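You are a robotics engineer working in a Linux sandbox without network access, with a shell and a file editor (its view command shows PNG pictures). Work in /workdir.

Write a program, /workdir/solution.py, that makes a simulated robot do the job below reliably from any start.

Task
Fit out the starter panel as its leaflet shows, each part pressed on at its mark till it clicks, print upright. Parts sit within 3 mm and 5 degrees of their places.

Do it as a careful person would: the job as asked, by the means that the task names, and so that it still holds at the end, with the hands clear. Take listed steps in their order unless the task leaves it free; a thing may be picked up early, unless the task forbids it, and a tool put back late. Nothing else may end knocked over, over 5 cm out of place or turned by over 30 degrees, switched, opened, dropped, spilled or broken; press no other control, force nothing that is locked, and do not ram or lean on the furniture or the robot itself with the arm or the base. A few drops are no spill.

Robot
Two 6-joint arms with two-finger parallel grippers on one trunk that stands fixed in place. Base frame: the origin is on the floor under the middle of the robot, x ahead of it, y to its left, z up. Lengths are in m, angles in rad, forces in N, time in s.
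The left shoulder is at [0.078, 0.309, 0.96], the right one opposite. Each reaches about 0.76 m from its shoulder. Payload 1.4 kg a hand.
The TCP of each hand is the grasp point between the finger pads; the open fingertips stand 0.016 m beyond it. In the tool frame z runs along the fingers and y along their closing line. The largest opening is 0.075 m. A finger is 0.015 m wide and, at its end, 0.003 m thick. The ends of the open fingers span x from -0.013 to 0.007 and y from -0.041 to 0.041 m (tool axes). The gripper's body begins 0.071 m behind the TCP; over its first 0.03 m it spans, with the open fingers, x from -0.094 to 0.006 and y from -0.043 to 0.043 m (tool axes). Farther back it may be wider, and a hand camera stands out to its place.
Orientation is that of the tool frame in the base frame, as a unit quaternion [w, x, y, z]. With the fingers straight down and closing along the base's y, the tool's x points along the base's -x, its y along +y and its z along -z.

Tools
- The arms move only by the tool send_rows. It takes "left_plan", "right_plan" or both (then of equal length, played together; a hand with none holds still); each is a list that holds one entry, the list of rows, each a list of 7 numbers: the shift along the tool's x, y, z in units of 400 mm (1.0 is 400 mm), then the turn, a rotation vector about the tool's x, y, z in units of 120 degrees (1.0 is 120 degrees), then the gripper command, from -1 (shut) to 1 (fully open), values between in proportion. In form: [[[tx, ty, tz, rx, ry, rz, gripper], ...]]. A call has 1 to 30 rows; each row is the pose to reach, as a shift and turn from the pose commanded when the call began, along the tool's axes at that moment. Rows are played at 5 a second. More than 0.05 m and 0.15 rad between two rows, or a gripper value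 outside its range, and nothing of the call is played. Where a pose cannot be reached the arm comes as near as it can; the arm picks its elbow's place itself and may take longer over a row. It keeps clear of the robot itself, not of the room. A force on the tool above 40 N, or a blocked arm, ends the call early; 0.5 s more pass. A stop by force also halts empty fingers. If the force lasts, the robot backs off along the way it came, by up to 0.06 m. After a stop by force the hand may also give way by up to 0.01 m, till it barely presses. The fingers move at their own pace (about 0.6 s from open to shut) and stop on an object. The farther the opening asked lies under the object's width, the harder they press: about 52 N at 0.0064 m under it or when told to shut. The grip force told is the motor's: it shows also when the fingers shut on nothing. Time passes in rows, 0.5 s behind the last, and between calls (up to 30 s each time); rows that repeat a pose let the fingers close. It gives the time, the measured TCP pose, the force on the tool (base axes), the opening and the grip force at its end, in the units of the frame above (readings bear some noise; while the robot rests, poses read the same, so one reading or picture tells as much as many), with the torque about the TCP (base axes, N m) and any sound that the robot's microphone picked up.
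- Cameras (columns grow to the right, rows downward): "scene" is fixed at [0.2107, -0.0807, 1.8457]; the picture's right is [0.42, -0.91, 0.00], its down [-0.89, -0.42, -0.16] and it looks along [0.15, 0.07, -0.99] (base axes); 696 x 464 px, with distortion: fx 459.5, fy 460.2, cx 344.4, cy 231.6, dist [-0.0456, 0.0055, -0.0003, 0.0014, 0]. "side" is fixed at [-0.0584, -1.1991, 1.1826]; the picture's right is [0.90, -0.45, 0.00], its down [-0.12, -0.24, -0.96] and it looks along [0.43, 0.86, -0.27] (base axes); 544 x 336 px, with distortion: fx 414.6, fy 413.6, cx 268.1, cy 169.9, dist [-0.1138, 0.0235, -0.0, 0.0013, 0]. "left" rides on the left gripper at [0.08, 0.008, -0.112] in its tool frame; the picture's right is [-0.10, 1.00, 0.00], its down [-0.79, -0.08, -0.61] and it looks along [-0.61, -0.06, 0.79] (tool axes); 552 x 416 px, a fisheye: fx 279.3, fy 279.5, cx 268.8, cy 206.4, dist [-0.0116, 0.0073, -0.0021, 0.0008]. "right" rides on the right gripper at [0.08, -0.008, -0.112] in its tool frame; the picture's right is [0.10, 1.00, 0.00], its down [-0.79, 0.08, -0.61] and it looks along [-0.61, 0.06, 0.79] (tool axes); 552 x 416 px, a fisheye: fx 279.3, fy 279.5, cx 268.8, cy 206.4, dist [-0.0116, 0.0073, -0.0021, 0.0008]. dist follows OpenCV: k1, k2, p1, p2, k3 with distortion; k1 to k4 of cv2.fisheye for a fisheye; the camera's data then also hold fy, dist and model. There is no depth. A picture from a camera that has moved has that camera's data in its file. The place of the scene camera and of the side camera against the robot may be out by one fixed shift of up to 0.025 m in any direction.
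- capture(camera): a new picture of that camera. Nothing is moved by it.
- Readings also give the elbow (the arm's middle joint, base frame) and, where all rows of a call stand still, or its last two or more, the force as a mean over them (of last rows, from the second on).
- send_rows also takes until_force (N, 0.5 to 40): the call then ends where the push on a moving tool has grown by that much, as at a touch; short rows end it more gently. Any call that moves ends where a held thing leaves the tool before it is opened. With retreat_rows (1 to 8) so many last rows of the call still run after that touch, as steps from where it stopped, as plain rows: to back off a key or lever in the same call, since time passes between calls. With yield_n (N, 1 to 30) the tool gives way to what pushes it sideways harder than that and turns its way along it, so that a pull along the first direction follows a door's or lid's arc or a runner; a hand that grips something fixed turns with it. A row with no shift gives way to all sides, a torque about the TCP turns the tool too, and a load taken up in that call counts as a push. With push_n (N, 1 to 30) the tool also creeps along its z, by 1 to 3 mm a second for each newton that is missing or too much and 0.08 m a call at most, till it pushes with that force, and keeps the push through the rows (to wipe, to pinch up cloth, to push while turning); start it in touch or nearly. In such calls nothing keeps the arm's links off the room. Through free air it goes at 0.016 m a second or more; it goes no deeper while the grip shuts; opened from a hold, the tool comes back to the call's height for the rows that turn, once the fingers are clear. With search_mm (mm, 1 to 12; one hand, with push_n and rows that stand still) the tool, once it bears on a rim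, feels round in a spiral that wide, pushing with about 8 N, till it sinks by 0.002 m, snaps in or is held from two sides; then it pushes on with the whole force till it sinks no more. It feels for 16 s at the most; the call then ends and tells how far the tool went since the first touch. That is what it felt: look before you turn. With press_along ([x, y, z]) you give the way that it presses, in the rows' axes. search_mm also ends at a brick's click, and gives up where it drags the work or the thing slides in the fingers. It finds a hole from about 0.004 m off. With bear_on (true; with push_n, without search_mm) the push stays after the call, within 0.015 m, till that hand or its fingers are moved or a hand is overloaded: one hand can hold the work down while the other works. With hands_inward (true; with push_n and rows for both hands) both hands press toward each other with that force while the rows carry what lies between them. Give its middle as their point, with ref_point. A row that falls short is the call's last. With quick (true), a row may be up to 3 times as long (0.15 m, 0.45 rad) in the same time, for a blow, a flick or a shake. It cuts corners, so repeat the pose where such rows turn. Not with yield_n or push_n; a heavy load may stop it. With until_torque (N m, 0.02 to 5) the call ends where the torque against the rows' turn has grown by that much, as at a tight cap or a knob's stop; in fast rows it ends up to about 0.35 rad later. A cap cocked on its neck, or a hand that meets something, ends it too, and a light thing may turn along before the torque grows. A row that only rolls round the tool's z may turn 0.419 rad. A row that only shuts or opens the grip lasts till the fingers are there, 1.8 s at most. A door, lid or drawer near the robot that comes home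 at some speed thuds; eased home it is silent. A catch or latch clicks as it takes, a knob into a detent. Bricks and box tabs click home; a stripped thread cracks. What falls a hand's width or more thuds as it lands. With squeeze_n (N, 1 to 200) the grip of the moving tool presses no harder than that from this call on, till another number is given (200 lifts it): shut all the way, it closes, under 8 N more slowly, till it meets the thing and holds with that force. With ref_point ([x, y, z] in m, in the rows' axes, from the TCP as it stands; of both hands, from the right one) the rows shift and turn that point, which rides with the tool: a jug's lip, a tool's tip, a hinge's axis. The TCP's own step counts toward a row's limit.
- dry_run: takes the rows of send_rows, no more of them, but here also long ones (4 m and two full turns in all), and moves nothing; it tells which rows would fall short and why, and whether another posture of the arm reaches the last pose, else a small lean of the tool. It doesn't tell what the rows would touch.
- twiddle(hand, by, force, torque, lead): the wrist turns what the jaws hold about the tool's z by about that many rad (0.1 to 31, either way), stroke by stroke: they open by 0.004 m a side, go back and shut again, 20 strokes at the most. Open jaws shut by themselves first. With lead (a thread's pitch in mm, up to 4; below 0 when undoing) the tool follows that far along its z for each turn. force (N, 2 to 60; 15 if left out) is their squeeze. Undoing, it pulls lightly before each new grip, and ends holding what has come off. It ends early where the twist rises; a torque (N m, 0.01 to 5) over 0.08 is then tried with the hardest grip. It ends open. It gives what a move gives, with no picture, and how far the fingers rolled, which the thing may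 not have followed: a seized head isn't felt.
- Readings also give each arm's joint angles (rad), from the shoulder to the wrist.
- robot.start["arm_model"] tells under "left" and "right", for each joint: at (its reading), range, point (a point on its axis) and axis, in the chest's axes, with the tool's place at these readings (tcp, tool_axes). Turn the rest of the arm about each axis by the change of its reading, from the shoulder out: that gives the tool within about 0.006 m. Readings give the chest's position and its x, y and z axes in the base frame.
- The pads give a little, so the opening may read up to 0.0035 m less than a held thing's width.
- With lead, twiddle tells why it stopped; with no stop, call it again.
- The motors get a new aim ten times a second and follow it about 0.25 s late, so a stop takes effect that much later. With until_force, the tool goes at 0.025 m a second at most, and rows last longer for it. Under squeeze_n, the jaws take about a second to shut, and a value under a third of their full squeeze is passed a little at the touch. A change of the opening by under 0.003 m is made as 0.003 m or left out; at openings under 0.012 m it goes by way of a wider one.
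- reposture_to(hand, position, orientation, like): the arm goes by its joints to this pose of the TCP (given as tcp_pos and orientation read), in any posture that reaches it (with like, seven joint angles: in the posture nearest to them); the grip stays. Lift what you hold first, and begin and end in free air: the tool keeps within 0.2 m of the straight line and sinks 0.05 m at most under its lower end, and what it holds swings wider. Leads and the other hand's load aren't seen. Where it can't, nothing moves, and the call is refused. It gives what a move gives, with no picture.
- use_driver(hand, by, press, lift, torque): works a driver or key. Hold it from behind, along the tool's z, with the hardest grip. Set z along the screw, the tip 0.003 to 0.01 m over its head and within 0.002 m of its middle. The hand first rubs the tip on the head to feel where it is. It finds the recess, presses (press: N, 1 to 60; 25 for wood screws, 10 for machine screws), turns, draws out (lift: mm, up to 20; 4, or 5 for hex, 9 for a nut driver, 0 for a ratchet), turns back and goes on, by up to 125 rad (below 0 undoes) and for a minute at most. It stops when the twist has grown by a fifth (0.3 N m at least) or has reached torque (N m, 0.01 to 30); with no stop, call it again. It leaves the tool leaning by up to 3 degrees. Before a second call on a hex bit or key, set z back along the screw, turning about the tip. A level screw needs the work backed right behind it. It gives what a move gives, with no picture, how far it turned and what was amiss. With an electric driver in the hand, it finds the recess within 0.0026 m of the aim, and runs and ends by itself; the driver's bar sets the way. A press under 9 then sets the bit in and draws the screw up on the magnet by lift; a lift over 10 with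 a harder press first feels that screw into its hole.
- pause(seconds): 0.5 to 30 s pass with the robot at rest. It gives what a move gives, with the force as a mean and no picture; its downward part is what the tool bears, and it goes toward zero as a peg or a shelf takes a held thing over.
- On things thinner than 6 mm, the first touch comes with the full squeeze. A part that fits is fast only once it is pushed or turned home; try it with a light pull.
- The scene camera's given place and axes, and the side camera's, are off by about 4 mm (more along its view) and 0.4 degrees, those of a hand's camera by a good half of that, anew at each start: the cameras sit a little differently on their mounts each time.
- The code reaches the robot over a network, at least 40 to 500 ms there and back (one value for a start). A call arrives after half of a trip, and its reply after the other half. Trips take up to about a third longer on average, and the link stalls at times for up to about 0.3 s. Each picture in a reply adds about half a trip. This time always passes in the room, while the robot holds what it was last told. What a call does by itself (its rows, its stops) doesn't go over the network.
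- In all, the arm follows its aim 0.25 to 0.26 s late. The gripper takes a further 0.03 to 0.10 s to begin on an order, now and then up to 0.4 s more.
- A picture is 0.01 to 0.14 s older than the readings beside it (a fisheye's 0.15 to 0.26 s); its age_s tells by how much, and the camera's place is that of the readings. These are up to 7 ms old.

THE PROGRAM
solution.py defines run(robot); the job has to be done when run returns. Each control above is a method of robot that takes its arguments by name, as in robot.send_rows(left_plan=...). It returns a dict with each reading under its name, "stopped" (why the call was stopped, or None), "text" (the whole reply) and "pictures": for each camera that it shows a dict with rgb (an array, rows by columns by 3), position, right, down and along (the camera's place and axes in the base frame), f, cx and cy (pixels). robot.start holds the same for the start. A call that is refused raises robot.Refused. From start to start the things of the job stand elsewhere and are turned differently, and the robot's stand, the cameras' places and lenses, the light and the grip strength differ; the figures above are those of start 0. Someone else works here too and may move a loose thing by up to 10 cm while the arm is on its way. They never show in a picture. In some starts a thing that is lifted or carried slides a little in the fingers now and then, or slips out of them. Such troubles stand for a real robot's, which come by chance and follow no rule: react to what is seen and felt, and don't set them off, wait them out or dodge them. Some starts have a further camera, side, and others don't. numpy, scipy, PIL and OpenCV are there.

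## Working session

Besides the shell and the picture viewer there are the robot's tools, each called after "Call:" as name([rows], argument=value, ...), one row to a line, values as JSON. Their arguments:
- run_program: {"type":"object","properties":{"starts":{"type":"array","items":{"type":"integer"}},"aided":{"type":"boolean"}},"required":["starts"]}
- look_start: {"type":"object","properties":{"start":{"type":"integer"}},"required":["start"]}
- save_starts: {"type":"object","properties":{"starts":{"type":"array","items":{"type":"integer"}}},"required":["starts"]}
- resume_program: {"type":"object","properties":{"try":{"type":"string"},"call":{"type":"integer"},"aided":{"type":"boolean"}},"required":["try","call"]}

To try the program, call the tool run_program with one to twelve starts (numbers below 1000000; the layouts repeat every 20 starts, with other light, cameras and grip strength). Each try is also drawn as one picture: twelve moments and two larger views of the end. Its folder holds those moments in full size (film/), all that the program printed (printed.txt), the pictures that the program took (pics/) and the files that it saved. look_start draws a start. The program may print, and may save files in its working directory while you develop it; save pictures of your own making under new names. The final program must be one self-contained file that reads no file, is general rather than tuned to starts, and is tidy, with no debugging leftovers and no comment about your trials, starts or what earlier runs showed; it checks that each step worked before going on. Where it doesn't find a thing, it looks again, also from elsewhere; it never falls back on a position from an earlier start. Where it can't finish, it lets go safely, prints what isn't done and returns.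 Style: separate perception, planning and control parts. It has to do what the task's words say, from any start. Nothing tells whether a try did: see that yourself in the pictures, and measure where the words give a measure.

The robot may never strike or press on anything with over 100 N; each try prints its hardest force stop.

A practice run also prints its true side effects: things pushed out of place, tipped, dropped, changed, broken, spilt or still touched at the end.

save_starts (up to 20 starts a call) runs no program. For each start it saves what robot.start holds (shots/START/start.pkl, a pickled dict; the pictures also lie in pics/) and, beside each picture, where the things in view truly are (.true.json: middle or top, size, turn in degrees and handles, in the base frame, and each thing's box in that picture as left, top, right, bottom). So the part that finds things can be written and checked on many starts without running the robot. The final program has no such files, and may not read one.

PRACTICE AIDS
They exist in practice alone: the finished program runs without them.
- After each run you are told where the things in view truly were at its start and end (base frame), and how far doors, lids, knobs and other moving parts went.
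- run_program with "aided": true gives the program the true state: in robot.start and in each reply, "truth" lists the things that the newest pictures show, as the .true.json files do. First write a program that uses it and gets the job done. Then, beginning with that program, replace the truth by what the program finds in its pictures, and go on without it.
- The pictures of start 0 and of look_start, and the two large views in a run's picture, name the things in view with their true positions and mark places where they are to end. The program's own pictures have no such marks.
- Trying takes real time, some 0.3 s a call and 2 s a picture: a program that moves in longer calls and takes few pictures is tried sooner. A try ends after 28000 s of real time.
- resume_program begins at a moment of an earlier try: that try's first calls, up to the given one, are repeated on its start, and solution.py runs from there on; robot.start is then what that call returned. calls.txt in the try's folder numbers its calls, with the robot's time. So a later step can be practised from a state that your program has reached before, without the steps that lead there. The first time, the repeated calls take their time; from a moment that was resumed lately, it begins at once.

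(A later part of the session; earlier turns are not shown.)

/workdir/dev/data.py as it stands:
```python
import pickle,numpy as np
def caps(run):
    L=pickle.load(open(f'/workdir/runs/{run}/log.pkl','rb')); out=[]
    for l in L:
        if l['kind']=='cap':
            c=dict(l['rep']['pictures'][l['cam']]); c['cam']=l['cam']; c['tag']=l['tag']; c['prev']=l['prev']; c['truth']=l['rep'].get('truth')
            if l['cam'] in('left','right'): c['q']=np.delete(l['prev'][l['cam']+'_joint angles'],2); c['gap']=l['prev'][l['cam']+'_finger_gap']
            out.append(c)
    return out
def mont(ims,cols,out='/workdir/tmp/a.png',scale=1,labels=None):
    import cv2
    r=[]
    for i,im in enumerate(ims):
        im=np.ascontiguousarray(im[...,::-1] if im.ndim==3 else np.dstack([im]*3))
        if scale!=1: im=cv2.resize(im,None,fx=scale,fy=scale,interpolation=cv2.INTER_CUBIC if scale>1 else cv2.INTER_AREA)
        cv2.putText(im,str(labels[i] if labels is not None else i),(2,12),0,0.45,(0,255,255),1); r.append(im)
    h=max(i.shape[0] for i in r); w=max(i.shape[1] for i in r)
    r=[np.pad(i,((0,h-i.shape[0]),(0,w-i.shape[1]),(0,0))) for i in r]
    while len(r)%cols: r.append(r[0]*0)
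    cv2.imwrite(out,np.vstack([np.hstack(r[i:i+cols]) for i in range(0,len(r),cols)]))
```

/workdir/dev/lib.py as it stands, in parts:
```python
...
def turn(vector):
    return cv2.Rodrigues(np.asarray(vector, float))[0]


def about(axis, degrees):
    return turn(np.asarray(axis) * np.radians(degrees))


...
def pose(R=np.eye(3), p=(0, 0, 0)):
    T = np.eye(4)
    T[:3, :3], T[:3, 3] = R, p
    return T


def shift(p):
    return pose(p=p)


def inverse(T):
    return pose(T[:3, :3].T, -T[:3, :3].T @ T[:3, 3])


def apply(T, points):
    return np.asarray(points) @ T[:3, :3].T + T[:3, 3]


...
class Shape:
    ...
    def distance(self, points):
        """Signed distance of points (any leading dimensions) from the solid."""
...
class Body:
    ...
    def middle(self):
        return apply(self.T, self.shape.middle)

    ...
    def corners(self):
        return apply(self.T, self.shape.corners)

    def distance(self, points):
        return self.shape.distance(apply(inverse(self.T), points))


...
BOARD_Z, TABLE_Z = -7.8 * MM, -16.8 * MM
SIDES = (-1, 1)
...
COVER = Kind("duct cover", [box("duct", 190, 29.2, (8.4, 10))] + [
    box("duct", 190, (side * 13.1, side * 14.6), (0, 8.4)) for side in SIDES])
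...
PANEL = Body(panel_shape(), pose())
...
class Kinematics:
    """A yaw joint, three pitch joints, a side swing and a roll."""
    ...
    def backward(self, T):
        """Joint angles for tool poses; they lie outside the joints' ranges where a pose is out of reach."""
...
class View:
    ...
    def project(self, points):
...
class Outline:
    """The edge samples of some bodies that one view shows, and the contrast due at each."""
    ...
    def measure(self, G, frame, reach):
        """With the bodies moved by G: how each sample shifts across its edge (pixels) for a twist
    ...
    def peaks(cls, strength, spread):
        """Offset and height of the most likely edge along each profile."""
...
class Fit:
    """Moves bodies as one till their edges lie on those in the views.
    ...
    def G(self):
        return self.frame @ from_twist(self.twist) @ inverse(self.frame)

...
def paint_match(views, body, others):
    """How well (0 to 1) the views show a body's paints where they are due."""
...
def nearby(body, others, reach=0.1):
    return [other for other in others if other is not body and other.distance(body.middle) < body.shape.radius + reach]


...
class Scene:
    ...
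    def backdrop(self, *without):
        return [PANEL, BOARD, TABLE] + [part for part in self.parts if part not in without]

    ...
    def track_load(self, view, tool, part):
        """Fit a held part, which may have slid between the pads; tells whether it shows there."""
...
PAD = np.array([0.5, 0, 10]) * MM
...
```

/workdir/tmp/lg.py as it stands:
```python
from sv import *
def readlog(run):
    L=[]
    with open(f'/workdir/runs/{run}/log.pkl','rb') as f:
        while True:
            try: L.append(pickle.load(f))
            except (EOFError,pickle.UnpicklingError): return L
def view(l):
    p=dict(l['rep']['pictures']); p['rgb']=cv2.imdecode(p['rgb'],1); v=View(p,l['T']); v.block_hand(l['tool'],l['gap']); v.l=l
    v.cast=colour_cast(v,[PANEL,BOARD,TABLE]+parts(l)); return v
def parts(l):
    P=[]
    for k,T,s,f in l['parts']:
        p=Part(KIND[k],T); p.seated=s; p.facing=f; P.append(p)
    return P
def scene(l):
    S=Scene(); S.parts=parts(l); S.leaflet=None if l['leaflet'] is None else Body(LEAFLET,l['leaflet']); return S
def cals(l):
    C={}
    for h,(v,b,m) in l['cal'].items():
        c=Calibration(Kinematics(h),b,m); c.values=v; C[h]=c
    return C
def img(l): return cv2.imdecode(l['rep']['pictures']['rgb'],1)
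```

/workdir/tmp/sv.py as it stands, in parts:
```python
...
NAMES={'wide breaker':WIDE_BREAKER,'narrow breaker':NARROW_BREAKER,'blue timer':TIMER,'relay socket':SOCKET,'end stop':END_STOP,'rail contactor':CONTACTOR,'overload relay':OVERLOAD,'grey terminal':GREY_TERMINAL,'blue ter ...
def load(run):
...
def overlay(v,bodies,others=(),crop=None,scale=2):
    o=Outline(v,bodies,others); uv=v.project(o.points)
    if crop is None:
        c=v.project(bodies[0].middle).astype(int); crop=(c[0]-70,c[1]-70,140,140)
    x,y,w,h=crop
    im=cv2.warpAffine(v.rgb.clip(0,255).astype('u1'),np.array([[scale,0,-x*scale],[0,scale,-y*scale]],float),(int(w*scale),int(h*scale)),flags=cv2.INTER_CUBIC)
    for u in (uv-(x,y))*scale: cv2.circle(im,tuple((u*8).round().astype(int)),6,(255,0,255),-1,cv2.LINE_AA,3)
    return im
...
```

```bash
cd /workdir && cat > tmp/k4.py <<'EOF'
from lg import *
np.set_printoptions(precision=1,formatter={'float':lambda x:'%5.1f'%x})
out=[]
for r,ref in((4,('wide breaker','rail contactor')),(20,('wide breaker','rail contactor')),(22,('rail contactor',))):
    L=readlog(f'010_start{r}'); c=[t for t in L[0]['rep']['truth'] if t['name']=='rail contactor'][0]['centre']; W=pose(about(Z,-90),(c[0]+.055,c[1]-.185,.7368)); cnt=collections.Counter(); prev=None
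    for l in L:
        if 'T' not in l or l['load'] is None: 
            if 'T' in l: prev=None
            continue
        S=scene(l); p=S.parts[l['load']]; k=p.kind.name
        if abs(p.T[0,3])>.09 or p.T[2,2]<.95: continue
        prev=prev or l['n']; cnt[prev]+=1
        if not 2<cnt[prev]<6: continue
        cnt[k]+=1
        if cnt[k]>9: continue
        v=view(l); p.T=l['T']@inverse(l['before'])@p.T
        for _ in range(2): S.track_load(v,l['tool'],p)
        f=Fit([v],[p],nearby(p,S.backdrop()),shift(p.T[:3,3]),np.array([.005]*3+[.1]*3))
        tr=min([apply(inverse(W),t['centre']) for t in l['rep']['truth']],key=lambda c:np.linalg.norm(c-p.middle))
        out.append((r,l,p.T))
        if cnt[prev]==3: print(); print(r,l['n'],'%-15s'%k,'m%.2f'%f.match,'sd',np.sqrt(np.diag(f.covariance))*1000,end=' ')
        print((p.middle-tr)*1000,end=' ')
pickle.dump(out,open('tmp/held.pkl','wb'))
EOF
python tmp/k4.py
```

```text
4 102 wide breaker    m0.69 sd [  0.2   0.2   0.3   3.1   3.0   3.1] [  0.7  -0.2  -0.7] [  1.0  -0.0  -0.3] [  0.7   0.0  -0.7] 
4 142 narrow breaker  m0.70 sd [  0.6   0.3   0.4   5.2  10.2   6.7] [  0.5  -0.4  -0.4] [  0.6  -0.7  -0.8] [  0.1  -0.1   0.4] 
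4 237 narrow breaker  m0.69 sd [  0.5   0.3   0.3   5.1   8.3   6.5] [ -0.4  -0.1   0.8] [ -0.7   0.1   0.7] [ -1.0   0.2   2.1] 
4 343 timer           m0.80 sd [  0.2   0.2   0.3   4.1   3.1   4.0] [ -0.8  -0.1  -0.1] [ -0.5   0.1   0.2] [ -0.7   0.4  -0.1] 
4 489 timer           m0.83 sd [  0.2   0.2   0.3   4.1   3.1   4.1] [ -0.0   0.5  -0.2] [ -0.4   0.1  -0.2] [  0.1   0.1   0.0] 
4 599 timer           m0.84 sd [  0.2   0.2   0.3   4.0   3.1   4.0] [  0.2   0.2  -0.2] [  0.4   0.6   0.4] [  0.6   0.1   0.3] 
4 1194 relay socket    m0.91 sd [  1.7   0.5   1.1  27.5  20.8  35.5] [  3.5  -0.9   0.1] [  3.2   0.0  -0.3] [  1.1  -0.3  -1.0] 
4 1345 end stop        m0.68 sd [  3.1   0.8   2.1  33.6  34.0  43.0] [-13.3   2.4   1.6] [ -7.8   2.3   7.5] [ -9.3   3.2   6.5] 
4 1536 contactor       m0.85 sd [  0.4   0.1   0.2   2.3   5.3   4.4] [  1.7   0.0   0.2] [  2.7   0.1   0.2] [  1.7   0.7   0.1] 
4 1744 grey terminal   m0.79 sd [  0.3   0.6   0.5   8.3   7.7  15.8] [  2.2   0.6   0.5] [  2.2   0.7   0.4] [  2.4   0.9   0.2] 
4 1835 grey terminal   m0.78 sd [  0.4   0.2   0.8   6.7   8.2   8.5] [  1.0  -0.2  -1.6] [ -0.6  -0.7  -3.8] [ 11.8  -0.8  10.2] 
4 2007 grey terminal   m0.76 sd [  0.4   0.2   0.8   6.2   8.2   8.3] [  1.3  -0.3  -0.8] [  0.0  -0.4  -2.8] [ -1.4  -1.0  -4.8] 
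4 2573 blue terminal   m0.77 sd [  0.4   0.2   0.8   6.2   8.7   7.8] [  1.4  -0.2  -0.8] [  1.2  -0.1  -1.6] [  0.7   0.1  -2.2] 
4 2714 blue terminal   m0.80 sd [  0.3   0.2   0.7   5.6   9.2   7.6] [  3.1  -0.2  -0.2] [  3.1  -0.4   0.5] [  2.5   0.4  -0.1] 
4 3114 contact block   m0.82 sd [  0.3   0.2   0.3   7.2   4.7   5.6] [  2.4   0.1  -0.9] [  2.0   0.7  -1.0] [  2.4   1.0  -0.2] 
4 3238 contact block   m0.87 sd [  0.2   0.2   0.2   6.9   4.4   5.5] [  1.8   0.5  -0.7] [  2.6   0.4  -0.4] [  1.9   1.0   0.3] 
4 3397 orange relay    m0.83 sd [  0.4   0.8   0.6  29.3  11.0  27.0] [ -0.8   0.0  -4.3] [ -0.5   0.2  -4.1] [ -1.2  -0.4  -4.0] 
4 3522 orange relay    m0.87 sd [  0.4   0.7   0.5  28.1  10.9  28.1] [ -1.3   0.1  -3.9] [ -1.3  -0.5  -4.0] [ -1.5  -0.5  -4.2] 
4 3611 orange relay    m0.91 sd [  0.4   0.8   0.5  28.6  11.3  28.4] [ -1.1   0.1  -4.2] [ -1.2  -0.1  -4.3] [ -0.9  -0.8  -4.0] 
4 4480 duct cover      m0.84 sd [  5.0   0.9   1.0  97.0   9.3   1.5] [-11.0  71.6  15.0] [ -9.9  70.4  15.7] [ 23.7 -70.7   1.0] 
4 4606 duct cover      m0.84 sd [  5.0   0.9   1.1  96.6  10.0   2.9] [-10.8  71.7  15.0] [-14.5  71.3  14.0] [-12.4  71.5  14.1] 
4 4726 duct cover      m0.81 sd [  5.0   0.9   1.4  96.3  17.4   3.1] [ 25.7 -67.2  -0.7] [-11.0  71.5  14.0] [-11.2  72.7  15.6] 
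20 192 wide breaker    m0.88 sd [  0.2   0.2   0.2   2.8   2.7   2.5] [ -0.4   0.4  -0.5] [  0.4   0.1   0.6] [  0.5   0.2   0.5] 
20 240 narrow breaker  m0.77 sd [  1.6   0.3   0.3   5.2  28.7  33.4] [  1.5  -0.4   0.9] [  0.1   0.1   0.6] [  0.6  -0.5   0.7] 
20 333 narrow breaker  m0.67 sd [  0.2   0.1   0.2   3.2   7.5   7.0] [ -0.5  -0.0  -0.4] [  0.2  -0.4  -0.3] [ -0.6  -0.6   0.1] 
20 488 narrow breaker  m0.78 sd [  0.6   0.3   0.5   5.9   9.1   4.5] [  0.5   0.3  -0.0] [  1.0  -0.0   0.2] [  0.6   0.2  -0.4] 
20 566 timer           m0.77 sd [  0.2   0.1   0.2   3.2   6.3   6.7] [ -0.3  -0.3   0.0] [ -0.6  -0.2   0.6] [ -0.1  -0.2   0.1] 
20 759 relay socket    m0.96 sd [  0.8   1.0   1.0  43.0  15.1  26.8] [  0.3  -0.0  -0.1] [  0.3   0.3  -0.3] [  0.9   0.8  -0.6] 
20 897 relay socket    m0.96 sd [  0.8   1.2   1.0  50.2  15.4  30.8] [  0.7   0.2   0.3] [  0.2   0.2  -0.2] [  0.2   0.6   0.2] 
20 943 end stop        m0.92 sd [  0.8   0.6   1.6  78.6  17.8  38.9] [  1.1   1.0   0.0] [  1.3   0.7   0.2] [  0.8   0.6   0.2] 
20 1055 contactor       m0.82 sd [  0.4   0.1   0.3   2.4   5.3   4.4] [  0.8   1.2  -0.4] [  0.9   0.8   0.2] [  0.2   1.0  -0.4] 
20 1415 grey terminal   m0.71 sd [  0.3   0.6   1.5  13.9   6.5   7.1] [ -0.8  -1.4  -1.6] [ -0.1  -0.6  -1.8] [ -0.8  -0.5  -2.7] 
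20 1513 grey terminal   m0.74 sd [  0.3   0.5   0.7   8.3   8.9  18.9] [  1.2   0.1  -0.7] [  0.1   0.4  -0.7] [  0.2  -0.0  -1.2] 
20 1616 grey terminal   m0.84 sd [  0.1   1.1   1.0  26.6   4.4   5.8] [ -0.1  -0.5  -3.9] [ -0.0  -0.2  -3.0] [  0.4  -0.7  -1.6] 
20 2124 blue terminal   m0.84 sd [  0.2   0.7   1.0  16.3   5.4   6.0] [  0.0  -0.3  -1.3] [ -0.0   0.2  -1.0] [  0.7  -0.7  -1.2] 
20 2233 blue terminal   m0.78 sd [  0.4   0.2   0.8   6.6   9.5   7.8] [  0.7  -0.5   0.1] [  0.5  -0.3  -1.0] [ -0.3  -0.4  -2.0] 
20 2392 blue terminal   m0.86 sd [  0.3   0.3   1.2   9.0   6.6   6.0] [  1.1  -0.9  -0.4] [  1.4  -0.3  -1.3] [  0.7  -0.2  -1.3] 
20 2496 green terminal  m0.83 sd [  0.2   1.4   1.2  31.8   5.5   8.6] [  1.1  -0.6  -2.6] [  1.8  -0.1  -1.6] [  1.8  -0.0  -1.9] 
20 2619 green terminal  m0.80 sd [  0.4   0.2   0.7   5.7   7.8   7.4] [  1.6  -0.3   0.0] [  1.8  -0.2  -0.4] [  0.7  -0.3  -1.7] 
20 2750 green terminal  m0.84 sd [  0.4   0.2   0.8   5.7   8.3   7.5] [  1.9  -0.2   0.1] [  1.9   0.2   0.1] [  1.8   0.1  -0.7] 
20 2834 end stop        m0.69 sd [  0.7   0.4   1.1  35.2  10.9  27.0] [  1.9  -0.1  -5.8] [ 11.7  -1.2   5.4] [ 11.5  -0.1   6.0] 
20 2973 end stop        m0.50 sd [  0.8   0.5   1.1  32.8  14.9  30.7] [  4.9  -1.8  -4.6] [  8.9  -2.3  -1.1] [  7.8  -5.4  -2.7] 
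20 3045 contact block   m0.85 sd [  0.2   0.2   0.3   7.7   5.1   5.2] [  2.2  -0.6  -0.9] [  2.2   0.4  -0.7] [  2.3   0.3  -0.7] 
20 3285 orange relay    m0.92 sd [  0.5   1.0   1.1  31.2  12.1  22.4] [  3.0   1.0  -1.5] [  2.6   0.3  -1.9] [  0.1   0.7   0.1] 
20 3418 orange relay    m0.85 sd [  0.3   0.4   1.2  19.1  10.4  18.9] [  1.7   1.0  -0.5] [  1.3  -0.0  -0.1] [  0.6   0.4   0.4] 
20 3549 orange relay    m0.99 sd [  0.6   5.0   1.2  88.0  14.1  34.6] [  4.1  -1.2  -3.2] [  3.3  -1.1  -2.1] [  2.7  -1.3  -1.7] 
20 3820 duct cover      m0.85 sd [  0.2   0.1   0.2  15.4   2.0   1.1] [ -7.6 -72.1   1.7] [ -6.5  71.9   6.7] [ -5.4  71.7   4.7] 
20 3952 duct cover      m0.70 sd [  0.1   0.2   0.1  17.1   1.4   1.4] [  6.7 -69.4   3.9] [  9.7 -71.9   3.8] [  8.5 -72.3  -1.9] 
22 150 wide breaker    m0.78 sd [  0.3   0.2   0.2   2.4  11.7   9.8] [ -0.9   0.0   0.6] [ -1.4   0.2   0.4] [ -1.4  -0.2  -0.0] 
22 292 narrow breaker  m0.79 sd [  0.6   0.4   0.2   6.8   8.0  10.0] [  0.9  -4.0  -6.2] [  0.7  -6.0  -8.7] [  1.1  -4.8  -8.4] 
22 395 narrow breaker  m0.80 sd [  0.6   0.4   0.3   5.2   6.3  10.9] [ -0.3   1.4  -0.5] [  1.7   1.3  -0.6] [  2.4   1.1  -0.7] 
22 527 narrow breaker  m0.80 sd [  0.7   0.3   0.3   5.1   7.3  12.5] [ -2.0   1.1   0.5] [ -2.5   0.9  -0.0] [ -2.0   0.5  -0.2] 
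22 1139 timer           m0.85 sd [  0.2   0.1   0.2   3.4   4.5   5.5] [  0.2   0.4  -4.2] [  1.3  -0.2  -4.8] [  1.5  -0.3  -4.7] 
22 1220 timer           m0.83 sd [  0.2   0.1   0.2   3.7   4.7   5.6] [ -1.7   0.9 -11.3] [ -0.1   0.1  -3.8] [ -2.1   0.3 -12.6] 
22 1299 timer           m0.85 sd [  0.2   0.1   0.2   4.0   4.7   6.1] [  0.0  -0.7  -5.6] [ -0.8  -1.0 -12.5] [ -0.4  -0.7  -4.8] 
22 2160 relay socket    m0.00 sd [  5.0   5.0   5.0 100.0 100.0 100.0] [ -1.5   2.3  -1.2] [  1.5   2.7  -1.3] [  2.5   6.7   0.4] 
22 2472 end stop        m0.67 sd [  1.6   4.6   0.9  28.6  39.2  89.9] [ -2.6  11.1   0.4] 
22 2598 end stop        m0.68 sd [  0.3   0.6   1.0  13.7  10.6   8.5] [ -2.3  -2.2  -0.2] [  2.1   1.7   2.0] [  6.6   3.3   2.2] 
22 2894 contactor       m0.87 sd [  0.1   0.2   0.2   2.7   2.4   2.8] [ -6.8  -2.6   0.6] [ -7.1  -3.0   0.2] [ -6.9  -3.1  -0.2] 
22 2932 overload relay  m0.75 sd [  0.1   0.2   0.3   2.9   2.7   3.4] [ -6.2  -2.5   0.8] [ -6.5  -3.0   0.6] [ -6.6  -3.1   0.6] 
22 3048 overload relay  m0.81 sd [  0.1   0.2   0.3   2.8   2.4   3.2] [ -6.8  -2.6   0.7] [ -6.5  -3.1   0.5] [ -6.5  -3.0   0.4] 
22 3172 overload relay  m0.79 sd [  0.1   0.2   0.3   3.0   2.4   3.2] [ -6.6  -2.9  -0.2] [ -6.8  -2.8  -0.1] [ -6.7  -2.9  -0.2] 
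22 4800 blue terminal   m0.81 sd [  0.3   0.4   0.8   9.0   6.1  10.4] [ -5.0  -1.6   0.0] [ -5.3  -1.7   1.1] [ -5.2  -1.6   0.6] 
22 4859 green terminal  m0.80 sd [  0.4   0.2   0.8   5.9   8.0   8.3] [ -7.1  -1.9  -1.5] [ -6.9  -2.2  -1.7] [ -7.6  -1.4  -2.7] 
22 5029 green terminal  m0.89 sd [  0.2   0.2   0.7   5.5   6.0   6.2] [ -5.2  -1.3  -1.2] [ -5.1  -1.3  -1.6] [ -5.2  -1.5  -1.7] 
22 5106 green terminal  m0.82 sd [  0.4   0.2   0.7   5.6   7.5   7.8] [ -6.3  -1.1  -1.5] [ -6.4  -1.3  -2.0] [ -7.9  -1.7  -3.7] 
22 5396 end stop        m0.61 sd [  0.8   0.3   0.9  30.3  19.4  37.0] [ -4.5  -1.2   0.0] [ -3.4  -1.2  -0.1] [ -3.7  -1.2   0.2] 
22 5433 contact block   m0.88 sd [  0.2   0.2   0.3   7.7   5.8   4.9] [ -6.0  -1.3  -1.3] [ -5.7  -1.6  -0.6] [ -5.0  -2.0  -1.1] 
22 5495 orange relay    m0.94 sd [  0.4   0.3   0.8  11.0  23.6  19.4] [ -2.3   1.3  -3.0] [ -1.9   0.9  -3.8] [ -0.9   2.6  -5.4] 
22 5608 orange relay    m0.94 sd [  0.6   0.4   0.8  11.2  21.3  21.9] [ -5.4   1.2  -3.0] [ -5.3   1.0  -3.0] [ -5.2   1.5  -3.2] 
22 5737 orange relay    m0.92 sd [  0.6   0.3   0.7  10.2  19.9  20.8] [ -4.9   0.7  -3.5] [ -4.6   0.6  -3.4] [ -4.6   0.4  -3.1] 
22 6792 duct cover      m0.90 sd [  0.2   0.8   0.8  97.3   7.5   1.2] [-51.3  72.9  14.8] [ 54.1 -72.4   7.5] [ 51.7 -72.0   7.3] 
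```

```bash
cd /workdir && cat > tmp/k5.py <<'EOF'
from lg import *
H=pickle.load(open('tmp/held.pkl','rb')); ims=[];lab=[]
for a in sys.argv[1:]:
    r,n=map(int,a.split(':'))
    for rr,l,T in H:
        if (rr,l['n'])==(r,n):
            v=view(l); v.rgb=255*(v.rgb/255)**.65; P=parts(l); p=P[l['load']]; p.T=T
            c=v.project(apply(l['tool'],PAD)).astype(int); s=1 if p.kind is not COVER else 3
            ims.append(overlay(v,[p],[PANEL],(c[0]-75*s,max(c[1]-75*s,0),150*s,150*s),2.7/s)); lab.append(a)
mont(ims,4,labels=lab)
EOF
python tmp/k5.py 4:1835 20:1616 4:3397 22:5608 20:3418 4:1194 20:943 20:2834 4:4480 20:3820 22:2160 4:3114
```

```text
(no output)
```

View /workdir/tmp/a.png

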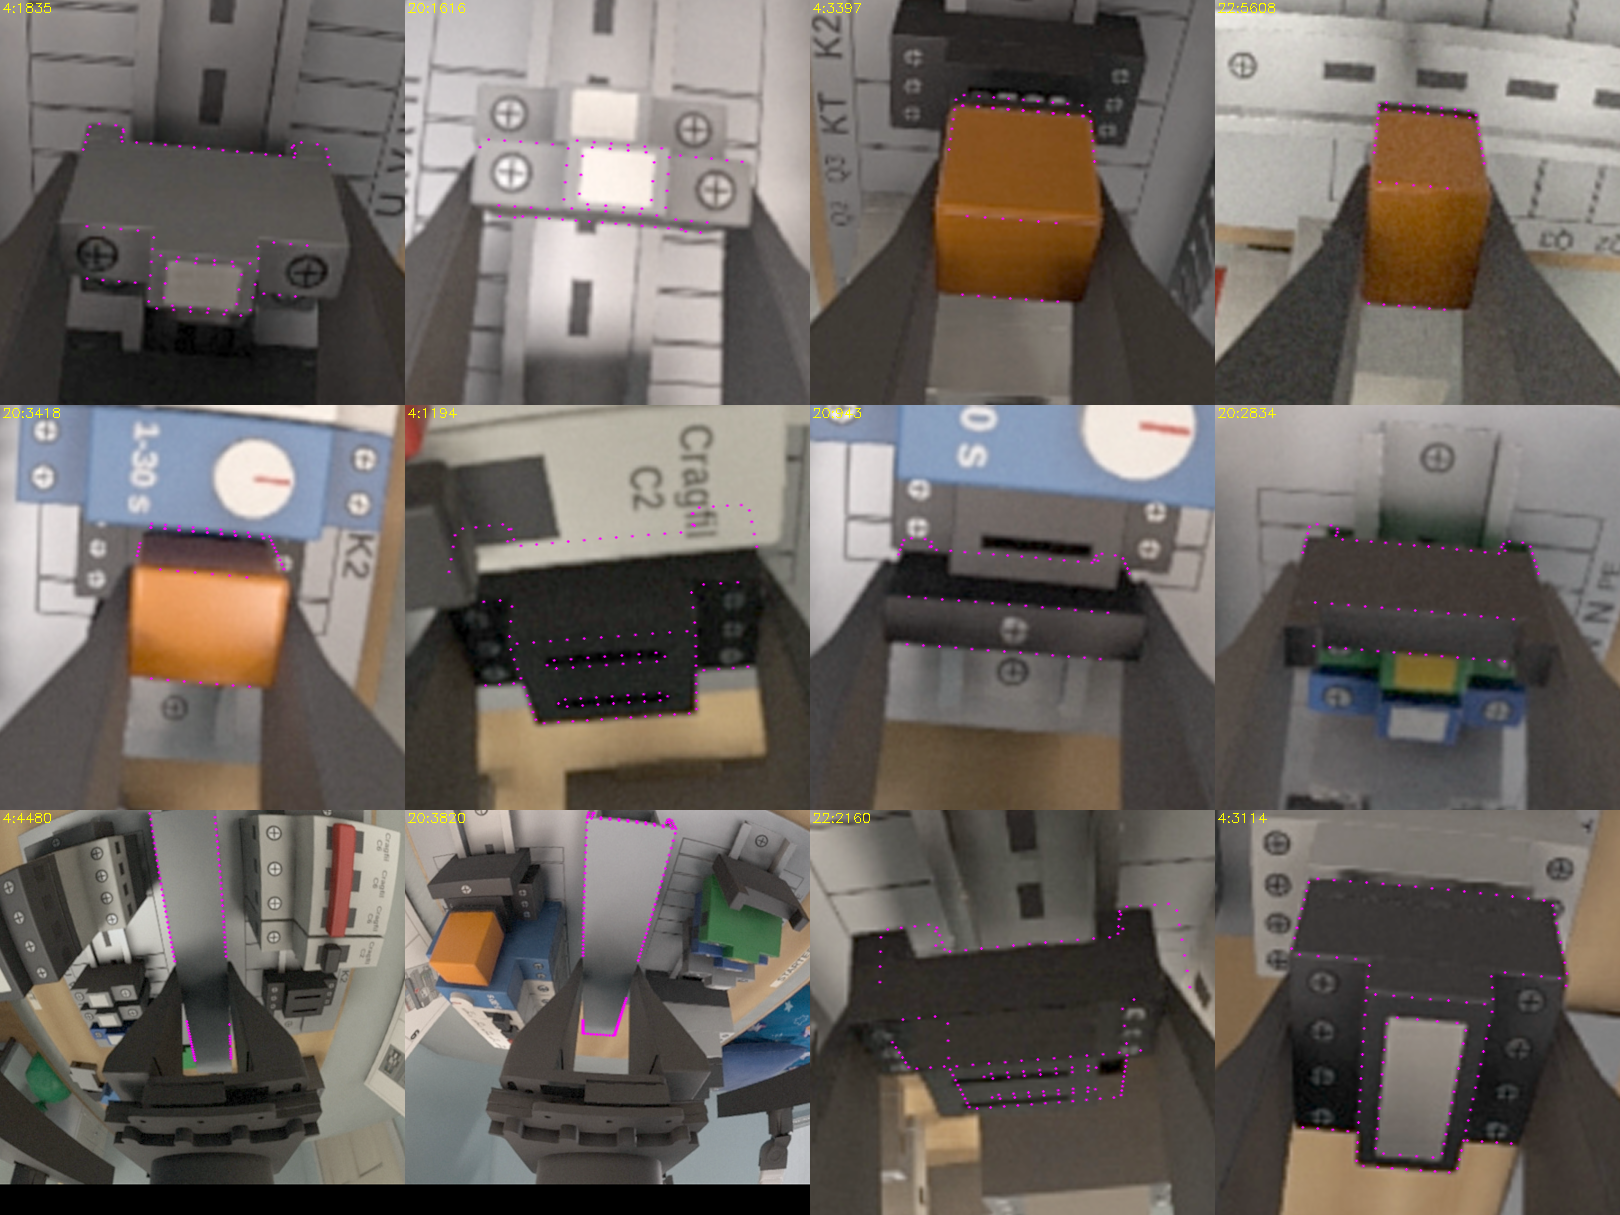

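```bash
cd /workdir && cat > tmp/k6.py <<'EOF'
from lg import *
# collect close views of resting parts
out=[]
for r in (4,20,22,37):
    L=readlog(f'010_start{r}'); cnt=collections.Counter()
    for l in L:
        if 'T' not in l or l['load'] is not None or l['match']<.62 or not l['parts']: continue
        P=parts(l); tip=apply(l['tool'],PAD); i=int(np.argmin([p.distance(tip) for p in P])); p=P[i]
        if p.distance(tip)>.06 or p.seated or abs(p.T[2,:3]).max()<.99: continue
        key=(p.kind.name,tuple((p.middle/.02).round())); cnt[key]+=1
        if cnt[key]<=4: out.append((r,l,i))
pickle.dump(out,open('tmp/rest.pkl','wb')); print(len(out))
print({t['name']:t['size'] for t in L[0]['rep']['truth']})
EOF
python tmp/k6.py; cat > tmp/k7.py <<'EOF'
from lg import *
R=collections.defaultdict(list)
for r,l,i in pickle.load(open('tmp/rest.pkl','rb')):
    S=scene(l); p=S.parts[i]
    if len(sys.argv)>1 and p.kind.name.split()[-1] not in sys.argv[1:] and p.kind.name.split()[0] not in sys.argv[1:]: continue
    v=view(l); o=nearby(p,S.backdrop())
    up=max([s*a for a in p.T[:3,:3].T for s in SIDES],key=lambda a:a[2]); p.T=shift(p.middle)@pose(turn(np.cross(up,Z)))@shift(-p.middle)@p.T
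    for _ in range(3): f=Fit([v],[p],o,shift(p.middle),np.array([.002]*3+[.002,.002,.03])); p.T=f.G@p.T
    z=p.corners[:,2].min()-(BOARD_Z if abs(p.middle[0])<.37 and -.195<p.middle[1]<.135 else TABLE_Z)
    R[p.kind.name,p.T[2,2]>.9].append((z*1000,f.match,paint_match([v],p,o)))
for k in sorted(R):
    a=np.array(R[k]); g=a[a[:,1]>.55]
    if len(g): print('%-28s'%str(k),len(a),'z',np.percentile(g[:,0],[20,50,80]).round(1),'match',np.percentile(a[:,1],[5,50]).round(2),'paint',np.percentile(g[:,2],[5,50]).round(2))
EOF
python tmp/k7.py; grep -ho "gap [0-9.]* of [0-9.]*" runs/010*/out.txt | awk '{a[$4]=a[$4]" "$2} END{for(k in a) print k":"substr(a[k],1,60)}' | sort -n
```

```text
382
{'wide breaker': [0.053, 0.08, 0.074], 'narrow breaker': [0.018, 0.08, 0.074], 'blue timer': [0.022, 0.08, 0.07], 'relay socket': [0.027, 0.058, 0.03], 'end stop': [0.01, 0.048, 0.033], 'rail contactor': [0.045, 0.076, 0.079], 'overload relay': [0.045, 0.072, 0.073], 'grey terminal': [0.012, 0.05, 0.042], 'blue terminal': [0.012, 0.05, 0.042], 'green terminal': [0.012, 0.05, 0.042], 'orange relay': [0.021, 0.027, 0.041], 'black contact block': [0.044, 0.046, 0.032]}
('blue terminal', np.False_) 7 z [-0.5 -0.1  0.5] match [0.84 0.88] paint [0.57 0.67]
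('blue terminal', np.True_)  9 z [-1.7 -1.5 -0.7] match [0.44 0.84] paint [0.28 0.46]
('contact block', np.True_)  15 z [-1.5 -0.7 -0.2] match [0.16 0.83] paint [0.34 0.63]
('contactor', np.False_)     2 z [-0.1 -0.   0.1] match [0.84 0.85] paint [0.42 0.5 ]
('contactor', np.True_)      17 z [-0.2 -0.1  0.7] match [0.44 0.85] paint [0.62 0.8 ]
('duct cover', np.True_)     31 z [1.8 2.4 2.6] match [0.75 0.94] paint [0.64 0.79]
('end stop', np.False_)      15 z [-0.6  0.1  1.2] match [0.46 0.89] paint [0.47 0.7 ]
('end stop', np.True_)       13 z [-8.3 -7.4 -0.2] match [0.2  0.76] paint [0.25 0.39]
('green terminal', np.False_) 23 z [-2.  -0.9 -0.6] match [0.8  0.87] paint [0.09 0.43]
('green terminal', np.True_) 20 z [-1.7 -1.3 -1.2] match [0.31 0.79] paint [0.22 0.32]
('grey terminal', np.False_) 18 z [-0.9 -0.6 -0.2] match [0.35 0.82] paint [0.33 0.6 ]
('grey terminal', np.True_)  24 z [-1.  -0.5  0.3] match [0.72 0.82] paint [0.07 0.36]
('narrow breaker', np.False_) 2 z [1.2 1.2 1.2] match [0.37 0.64] paint [0.71 0.71]
('narrow breaker', np.True_) 30 z [-0.5  0.1  0.5] match [0.35 0.8 ] paint [0.23 0.49]
('orange relay', np.False_)  20 z [-2.7 -1.6  2.3] match [0.27 0.85] paint [0.33 0.62]
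('orange relay', np.True_)   37 z [-1.2  0.2  1.2] match [0.67 0.75] paint [0.49 0.63]
('overload relay', np.True_) 17 z [-0.9 -0.3  0. ] match [0.74 0.84] paint [0.53 0.65]
('relay socket', np.False_)  4 z [0.5 0.5 0.8] match [0.82 0.84] paint [0.92 0.93]
('relay socket', np.True_)   16 z [-1.4 -1.2 -0.7] match [0.82 0.86] paint [0.18 0.5 ]
('timer', np.False_)         15 z [-0.6  0.   4.4] match [0.38 0.63] paint [0.41 0.64]
('timer', np.True_)          32 z [-0.9 -0.6 -0.4] match [0.76 0.84] paint [0.22 0.28]
('wide breaker', np.False_)  12 z [-0.6 -0.2  0.1] match [0.41 0.88] paint [0.36 0.71]
('wide breaker', np.True_)   3 z [0.5 0.6 0.8] match [0.27 0.68] paint [0.32 0.42]
9.5: 9.1 9.1
11.9: 11.2 11.2 11.1 11.0
17.6: 17.0
17.7: 17.2 17.2 17.2 17.2 17.2
20.7: 20.0 20.0 20.0 20.3 20.0 20.3 20.0 20.3 20.0 20.0 20.0 20.3
25.9: 25.4 25.5
26.9: 26.4 26.4 26.6
27.0: 26.0 26.2 26.0 26.2 26.0 26.2 26.0 26.2 26.2 26.6 26.2 26.2
29.2: 28.8 28.6 28.9 28.9 28.6 28.6 28.6 28.9 28.6 28.6 28.6 28.9
35.8: 34.2 34.4 28.9 29.2 28.9 28.9 28.9 28.9 34.6 34.6 34.3 34.6
42.0: 0.0 0.0 0.0 41.6 41.6 41.6 41.6 41.6 41.6 41.6 41.6 41.6 41
43.9: 43.5 43.5 43.2
44.6: 45.6 44.8 44.4 44.4 44.4 44.4 44.2 44.4 44.7 21.6 44.5 44.5
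44.8: 44.8 44.8 44.6 44.8 44.8
45.9: 45.5 45.8
46.0: 45.8 45.4 45.8 45.5 45.5 45.5 45.6 45.2 45.2
48.0: 47.2 47.0 47.2 47.2 47.1 9.1 47.6 47.1 47.1 47.1 47.1 47.1 
50.0: 48.8 49.0 49.0 49.2 49.2 49.2 49.2 49.2 49.0 49.2 49.0 49.2
58.0: 57.2 57.2 57.2 57.2 57.4 57.4 57.4
```

```bash
cd /workdir && cat > tmp/k8.py <<'EOF'
from lg import *
# fit face coordinates of each kind from close views with the part pinned to the ground
R=collections.defaultdict(list)
for r,l,i in pickle.load(open('tmp/rest.pkl','rb')):
    S=scene(l); p=S.parts[i]; name='terminal' if 'terminal' in p.kind.name else p.kind.name
    if not(abs(p.middle[0])<.35 and -.18<p.middle[1]<.12): continue
    v=view(l); o=nearby(p,S.backdrop())
    up=max([s*a for a in p.T[:3,:3].T for s in SIDES],key=lambda a:a[2]); p.T=shift(p.middle)@pose(turn(np.cross(up,Z)))@shift(-p.middle)@p.T
    for _ in range(3): f=Fit([v],[p],o,shift(p.middle),np.array([.002]*3+[.002,.002,.03])); p.T=f.G@p.T
    z=p.corners[:,2].min()-BOARD_Z
    if f.match<.6 or abs(z)>.004: continue
    O=Outline(v,[p],o); J,s=O.measure(pose(),shift(p.middle),4); off,h=Outline.peaks(s,1.5); w=O.weight*np.clip((h-.12)/.3,0,1)
    loc=(apply(inverse(p.T),O.points)*1000).round(1); push=J[:,:3]@p.T[:3,:3]; tan=np.abs(O.tangents@p.T[:3,:3]).argmax(1)
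    R[name].append((J,off,w,loc,push,tan,z))
for name,V in R.items():
    key=lambda k,c:(k,abs(c) if k<2 else c)
    keys=sorted({key(k,c[k]) for v in V for c,t in zip(v[3],v[5]) for k in range(3) if k!=t}); n=len(keys); N=n+6*len(V); A=[];b=[];W=[]
    for j,(J,off,w,loc,push,tan,z) in enumerate(V):
        a=np.zeros((len(J),N)); a[:,n+6*j:n+6*j+6]=J
        for i,(c,t) in enumerate(zip(loc,tan)):
            for k in range(3):
                if k!=t: a[i,keys.index(key(k,c[k]))]=push[i,k]*(np.sign(c[k]) if k<2 else 1)
        A.append(a);b.append(off);W.append(w)
    A=np.vstack(A);b=np.concatenate(b);W=np.concatenate(W); sig=np.r_[[.0007]*n,np.tile([.003,.003,.0005,.003,.003,.05],len(V))]; x0=np.zeros(N); x0[n+2::6]=[-v[6] for v in V]; x=0*x0
    for _ in range(6):
        w=W/(1+((b-A@x)/.9)**2)**2/.6; C=np.linalg.inv(A.T@(w[:,None]*A)+np.diag(sig**-2)); x=C@(A.T@(w*b)+x0/sig**2)
    print(name,len(V),' '.join('%s%g>%.1f'%('xyz'[k],c,c+d*1000) for (k,c),d,s in zip(keys,x,np.sqrt(np.diag(C))) if s<.00025 and abs(d)>.00012))
EOF
python tmp/k8.py
```

```text
wide breaker 12 x4.8>5.0 x12.9>12.8 x13.9>14.1 x22.5>22.7 x23.8>23.6 x26.5>26.2 y1>0.8 y7.1>7.3 y14.6>15.0 y16.5>17.1 y22.3>22.5 z-0>0.1 z6.5>6.8 z46>46.2 z73.7>74.0
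narrow breaker 26 x4.8>5.0 x6.2>6.1 y1>0.9 y7.1>7.4 y16.5>17.0 y22.3>22.4
timer 39 x6.5>6.8 z6.5>6.6 z46>45.8 z67.2>66.9 z70.5>70.2
end stop 17 y18>18.2
contactor 17 x12>11.8 x19.6>19.9 z53.9>53.8 z78.8>79.0
overload relay 17 x5>4.8 x10.2>10.1 x11.9>12.1 x17>17.3 x18.9>18.4 y3>3.2 y9>9.4 y11.1>10.8 y18>17.8 y36>35.9
terminal 87 x5>4.8 z6.5>6.7 z36>35.8 z42.3>42.1
contact block 3 x17.5>17.3
orange relay 41 x10.4>10.2 y13.5>13.3
duct cover 31 y13.1>12.8 y14.6>14.8
relay socket 14 x5.2>5.3 y10.5>10.4
```

```bash
cd /workdir && cat > tmp/k9.py <<'EOF'
from lg import *
np.set_printoptions(precision=1,formatter={'float':lambda x:'%5.1f'%x})
for r in (4,20,22,37):
    L=readlog(f'010_start{r}')
    l=[l for l in L[:(1100 if r in(4,20) else 170)] if 'cal' in l][-1]
    for h,(v,b,m) in l['cal'].items(): print(r,h[0],'zero',v[6:12]*1e3,'sag',v[19:24]*1e3,'play',v[24:]*1e3)
    c=[t for t in L[0]['rep']['truth'] if t['name']=='rail contactor'][0]['centre']; W=pose(about(Z,-90),(c[0]+.055,c[1]-.185,.7368))
    for i,l in enumerate(L):
        if 'left the tool' in str(l['rep'].get('stopped')):
            h='left' if '(left' in l['rep']['stopped'] else 'right'; tip=np.array(l['rep'][h+'_tcp_pos'])
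            f=lambda l:[(apply(inverse(W),t['centre'])*1000,t['tilt']) for t in sorted([t for t in l['rep']['truth'] if NAMES[t['name']].name==L[i]['held']],key=lambda t:np.linalg.norm(t['centre']-tip))[:1]]
            print('   drop',l['n'],l['held'],apply(inverse(W),tip)*1000,l['rep'][h+'_finger_gap'],f(L[i-1]),f(L[i+6]))
EOF
python tmp/k9.py | sed 's/array//g'
```

```text
4 l zero [  3.3   6.1  -1.6  25.1 -25.0 -13.3] sag [  0.5   0.1  12.3   2.7   0.0] play [  2.1   0.4  -0.1   1.7   2.1   2.9]
4 r zero [-10.6  -0.2  17.0 -12.4 -17.7 -29.1] sag [  1.0  -0.5   8.3   3.3   0.0] play [  2.7  -0.0   1.1   3.4   2.6   1.6]
   drop 450 timer [222.0 -56.0 109.4] 0.0 [(([222.0, -57.0,  27.2]), 0)] [(([220.0, -48.0,  27.2]), 0)]
   drop 1131 relay socket [-414.1 -78.1  51.6] 0.0 [(([-409.0, -70.0,  -2.8]), 90)] [(([-412.0, -68.0,  -3.8]), 90)]
20 l zero [ -3.8   7.0  -7.0  45.8  21.4  17.7] sag [  0.8   0.8  11.0   6.8  -0.0] play [  0.8   0.4  -0.4   2.0   1.0   1.1]
20 r zero [  8.2   9.6   5.7  23.7  17.6  22.2] sag [  0.5  -0.2   5.1  12.9   0.0] play [  1.6   0.6   0.4   1.7   0.2   0.4]
   drop 687 relay socket [-145.0  31.7 160.4] 0.0 [(([-149.0,  27.0,  49.2]), 1)] [(([-145.0,  32.0,   7.2]), 0)]
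   drop 1014 contactor [-185.8 -61.9 109.1] 0.0 [(([-186.0, -56.0,  32.2]), 1)] [(([-190.0, -63.0,  31.2]), 0)]
   drop 2583 green terminal [318.4 -122.2  74.9] 0.0 [(([314.0, -123.0,  13.2]), 0)] [(([318.0, -117.0,  13.2]), 0)]
22 l zero [ -9.4   1.5   6.9  13.6   6.5 -54.0] sag [  0.3   0.3   8.6   0.9  -0.0] play [  1.7   0.1   0.4   1.9   2.4  -0.1]
22 r zero [  5.6   1.9   3.9  20.1   4.8 -53.7] sag [  0.8  -1.3  11.7   8.8  -0.0] play [  1.3   0.1   0.2   1.5   1.7   1.0]
   drop 1786 timer [-185.4  25.0 122.9] 0.0 [(([-176.0,  19.0,  36.2]), 2)] [(([-185.0,  26.0,  27.2]), 0)]
   drop 5167 green terminal [351.2 -15.6  64.8] 0.0 [(([344.0, -22.0,  -1.8]), 90)] [(([347.0, -14.0,  -1.8]), 90)]
37 l zero [  7.3   2.4   2.4  16.1  28.7 -11.2] sag [  0.6   0.1  11.7   7.5  -0.0] play [  2.2   0.1   0.2   1.8   2.5   1.9]
37 r zero [ -8.8 -12.8  12.7 -70.6  -1.7 -32.1] sag [  0.7   0.5   9.2  -5.4   0.0] play [  1.0  -0.8   0.8   1.1   2.5   1.3]
```

```bash
cd /workdir && cat > tmp/j8.py <<'EOF'
from sv import *
R=pickle.load(open(f'runs/012_start22/r.pkl','rb')); K=Kinematics('right')
np.set_printoptions(precision=1,formatter={'float':lambda x:'%5.1f'%x})
i0=[i for i,x in enumerate(R) if x[0]==('j',3)][0]-2; q0=R[i0][4]
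for x in R[i0:i0+30]: print(str(x[0]).ljust(9),(x[2]-q0)*1000,(x[4]-q0)*1000,(K.backward(x[5])-K.backward(R[i0][5]))*1000)
EOF
python tmp/j8.py
```

```text
pre       [  0.8 -24.2   5.2   6.5  -9.2  -6.0] [  0.0   0.0   0.0   0.0   0.0   0.0] [  0.0   0.0   0.0   0.0   0.0   0.0]
pre       [  0.0   0.0   0.0   6.5   0.0   0.0] [  0.0   0.0   1.0   0.0   0.0   2.0] [ -0.2  -2.1   7.5  -3.6   2.2  -0.2]
('j', 3)  [  0.0   0.0   0.0   9.5   0.0   0.0] [  0.0   0.0   1.0   0.0   0.0   2.0] [ -0.0  -1.7   7.2  -3.7   2.2  -0.0]
('j', 3)  [  0.0   0.0   0.0  12.5   0.0   0.0] [  0.0   0.0   8.0   0.0   1.0   2.0] [  0.8  -1.8  14.5  -3.0   2.9   0.9]
('j', 3)  [  0.0   0.0   0.0  15.5   0.0   0.0] [  0.0   0.0   8.0   6.0   1.0   2.0] [  0.7  -0.8  13.6   2.9   3.5   0.8]
('j', 3)  [  0.0   0.0   0.0  18.5   0.0   0.0] [  0.0   0.0   8.0   6.0   1.0   2.0] [  0.6  -0.8  13.3   3.4   1.5   0.7]
('j', 3)  [  0.0   0.0   0.0  21.5   0.0   0.0] [  0.0   0.0   8.0  11.0   1.0   2.0] [  0.6   0.8  11.0  10.1   2.1   0.7]
('j', 3)  [  0.0   0.0   0.0  24.5   0.0   0.0] [  0.0   0.0   8.0  11.0   1.0   2.0] [  1.2   0.6  11.0  10.3   2.1   1.3]
('j', 3)  [  0.0   0.0   0.0  27.5   0.0   0.0] [  0.0   0.0  10.0  13.0   1.0   2.0] [  0.7   0.8  11.4  11.7   2.3   0.8]
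('j', 3)  [  0.0   0.0   0.0  30.5   0.0   0.0] [  0.0   0.0   8.0  14.0   1.0   2.0] [  0.7  -1.8  15.3  10.4   2.3   0.9]
('j', 3)  [  0.0   0.0   0.0  33.5   0.0   0.0] [  0.0   0.0  10.0  14.0   1.0   2.0] [  0.7  -2.5  16.5   9.9   2.3   0.8]
('j', 3)  [  0.0   0.0   0.0  36.5   0.0   0.0] [  0.0   0.0  12.0  18.0   0.0   2.0] [  0.2   1.0  13.5  17.4   3.1   0.4]
('j', 3)  [  0.0   0.0   0.0  39.5   0.0   0.0] [  0.0   0.0  12.0  21.0   0.0   2.0] [  0.4   0.7  13.2  22.1   1.5   0.5]
('j', 3)  [  0.0   0.0   0.0  42.5   0.0   0.0] [  0.0   0.0  12.0  21.0   0.0   2.0] [  0.2   1.0  12.3  22.7   1.5   0.4]
('j', 3)  [  0.0   0.0   0.0  45.5   0.0   0.0] [  0.0   0.0  13.0  25.0   0.0   2.0] [ -0.0   0.1  15.1  24.8   1.9   0.1]
('j', 3)  [  0.0   0.0   0.0  48.5   0.0   0.0] [  0.0   0.0  13.0  37.0   1.0   2.0] [  1.5   2.3  11.3  38.4   3.0   1.8]
pre       [  0.8 -24.2   5.2   6.5  -9.2  -6.0] [  2.0  -2.0  12.0   9.0 -23.0   0.0] [  2.6  -2.8  17.6   5.4 -22.2  -0.5]
pre       [  2.0  -2.0  12.0   9.0  -9.2   0.0] [  0.0   0.0  12.0   9.0 -20.0   2.0] [  1.4   1.0  13.2   9.7 -17.8  -0.2]
('j', 4)  [  2.0  -2.0  12.0   9.0  -6.2   0.0] [  0.0   0.0  15.0   9.0 -20.0   2.0] [  0.7  -1.4  21.0   6.2 -17.6   0.4]
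('j', 4)  [  2.0  -2.0  12.0   9.0  -3.2   0.0] [  2.0   0.0  19.0   7.0 -14.0   2.0] [  2.2  -0.6  21.7   6.1 -11.5   2.1]
('j', 4)  [  2.0  -2.0  12.0   9.0  -0.2   0.0] [  2.0   0.0  19.0   7.0 -13.0   0.0] [  1.3  -0.2  21.8   5.6 -11.4   1.2]
('j', 4)  [  2.0  -2.0  12.0   9.0   2.8   0.0] [  0.0   0.0  20.0   7.0 -13.0   0.0] [  0.4   0.5  21.7   7.0 -11.2   0.3]
('j', 4)  [  2.0  -2.0  12.0   9.0   5.8   0.0] [  2.0   0.0  20.0   7.0  -7.0   0.0] [  1.7  -1.0  24.3   5.3  -5.3   1.7]
('j', 4)  [  2.0  -2.0  12.0   9.0   8.8   0.0] [  0.0   0.0  20.0   9.0  -7.0   0.0] [  1.1  -0.3  22.6   6.3  -5.3   1.1]
('j', 4)  [  2.0  -2.0  12.0   9.0  11.8   0.0] [  2.0   0.0  20.0   9.0  -2.0   0.0] [  2.8  -1.3  24.4   5.0   0.7   0.1]
('j', 4)  [  2.0  -2.0  12.0   9.0  14.8   0.0] [  2.0   0.0  20.0   9.0   0.0   0.0] [  1.6  -0.2  22.0   8.3   0.9  -1.1]
('j', 4)  [  2.0  -2.0  12.0   9.0  17.8   0.0] [  2.0   0.0  20.0   9.0   5.0   2.0] [  2.5  -0.4  22.7   7.2   6.8   2.7]
('j', 4)  [  2.0  -2.0  12.0   9.0  20.8   0.0] [  0.0   0.0  20.0   9.0   5.0   2.0] [  1.6   0.2  22.4   8.9   7.0   1.8]
('j', 4)  [  2.0  -2.0  12.0   9.0  23.8   0.0] [  2.0   0.0  20.0   9.0   8.0   2.0] [  2.6   0.2  22.9   8.0  11.0   0.1]
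('j', 4)  [  2.0  -2.0  12.0   9.0  26.8   0.0] [  2.0   0.0  20.0   9.0  12.0   0.0] [  2.0   0.6  22.3   7.9  13.0  -0.5]
```

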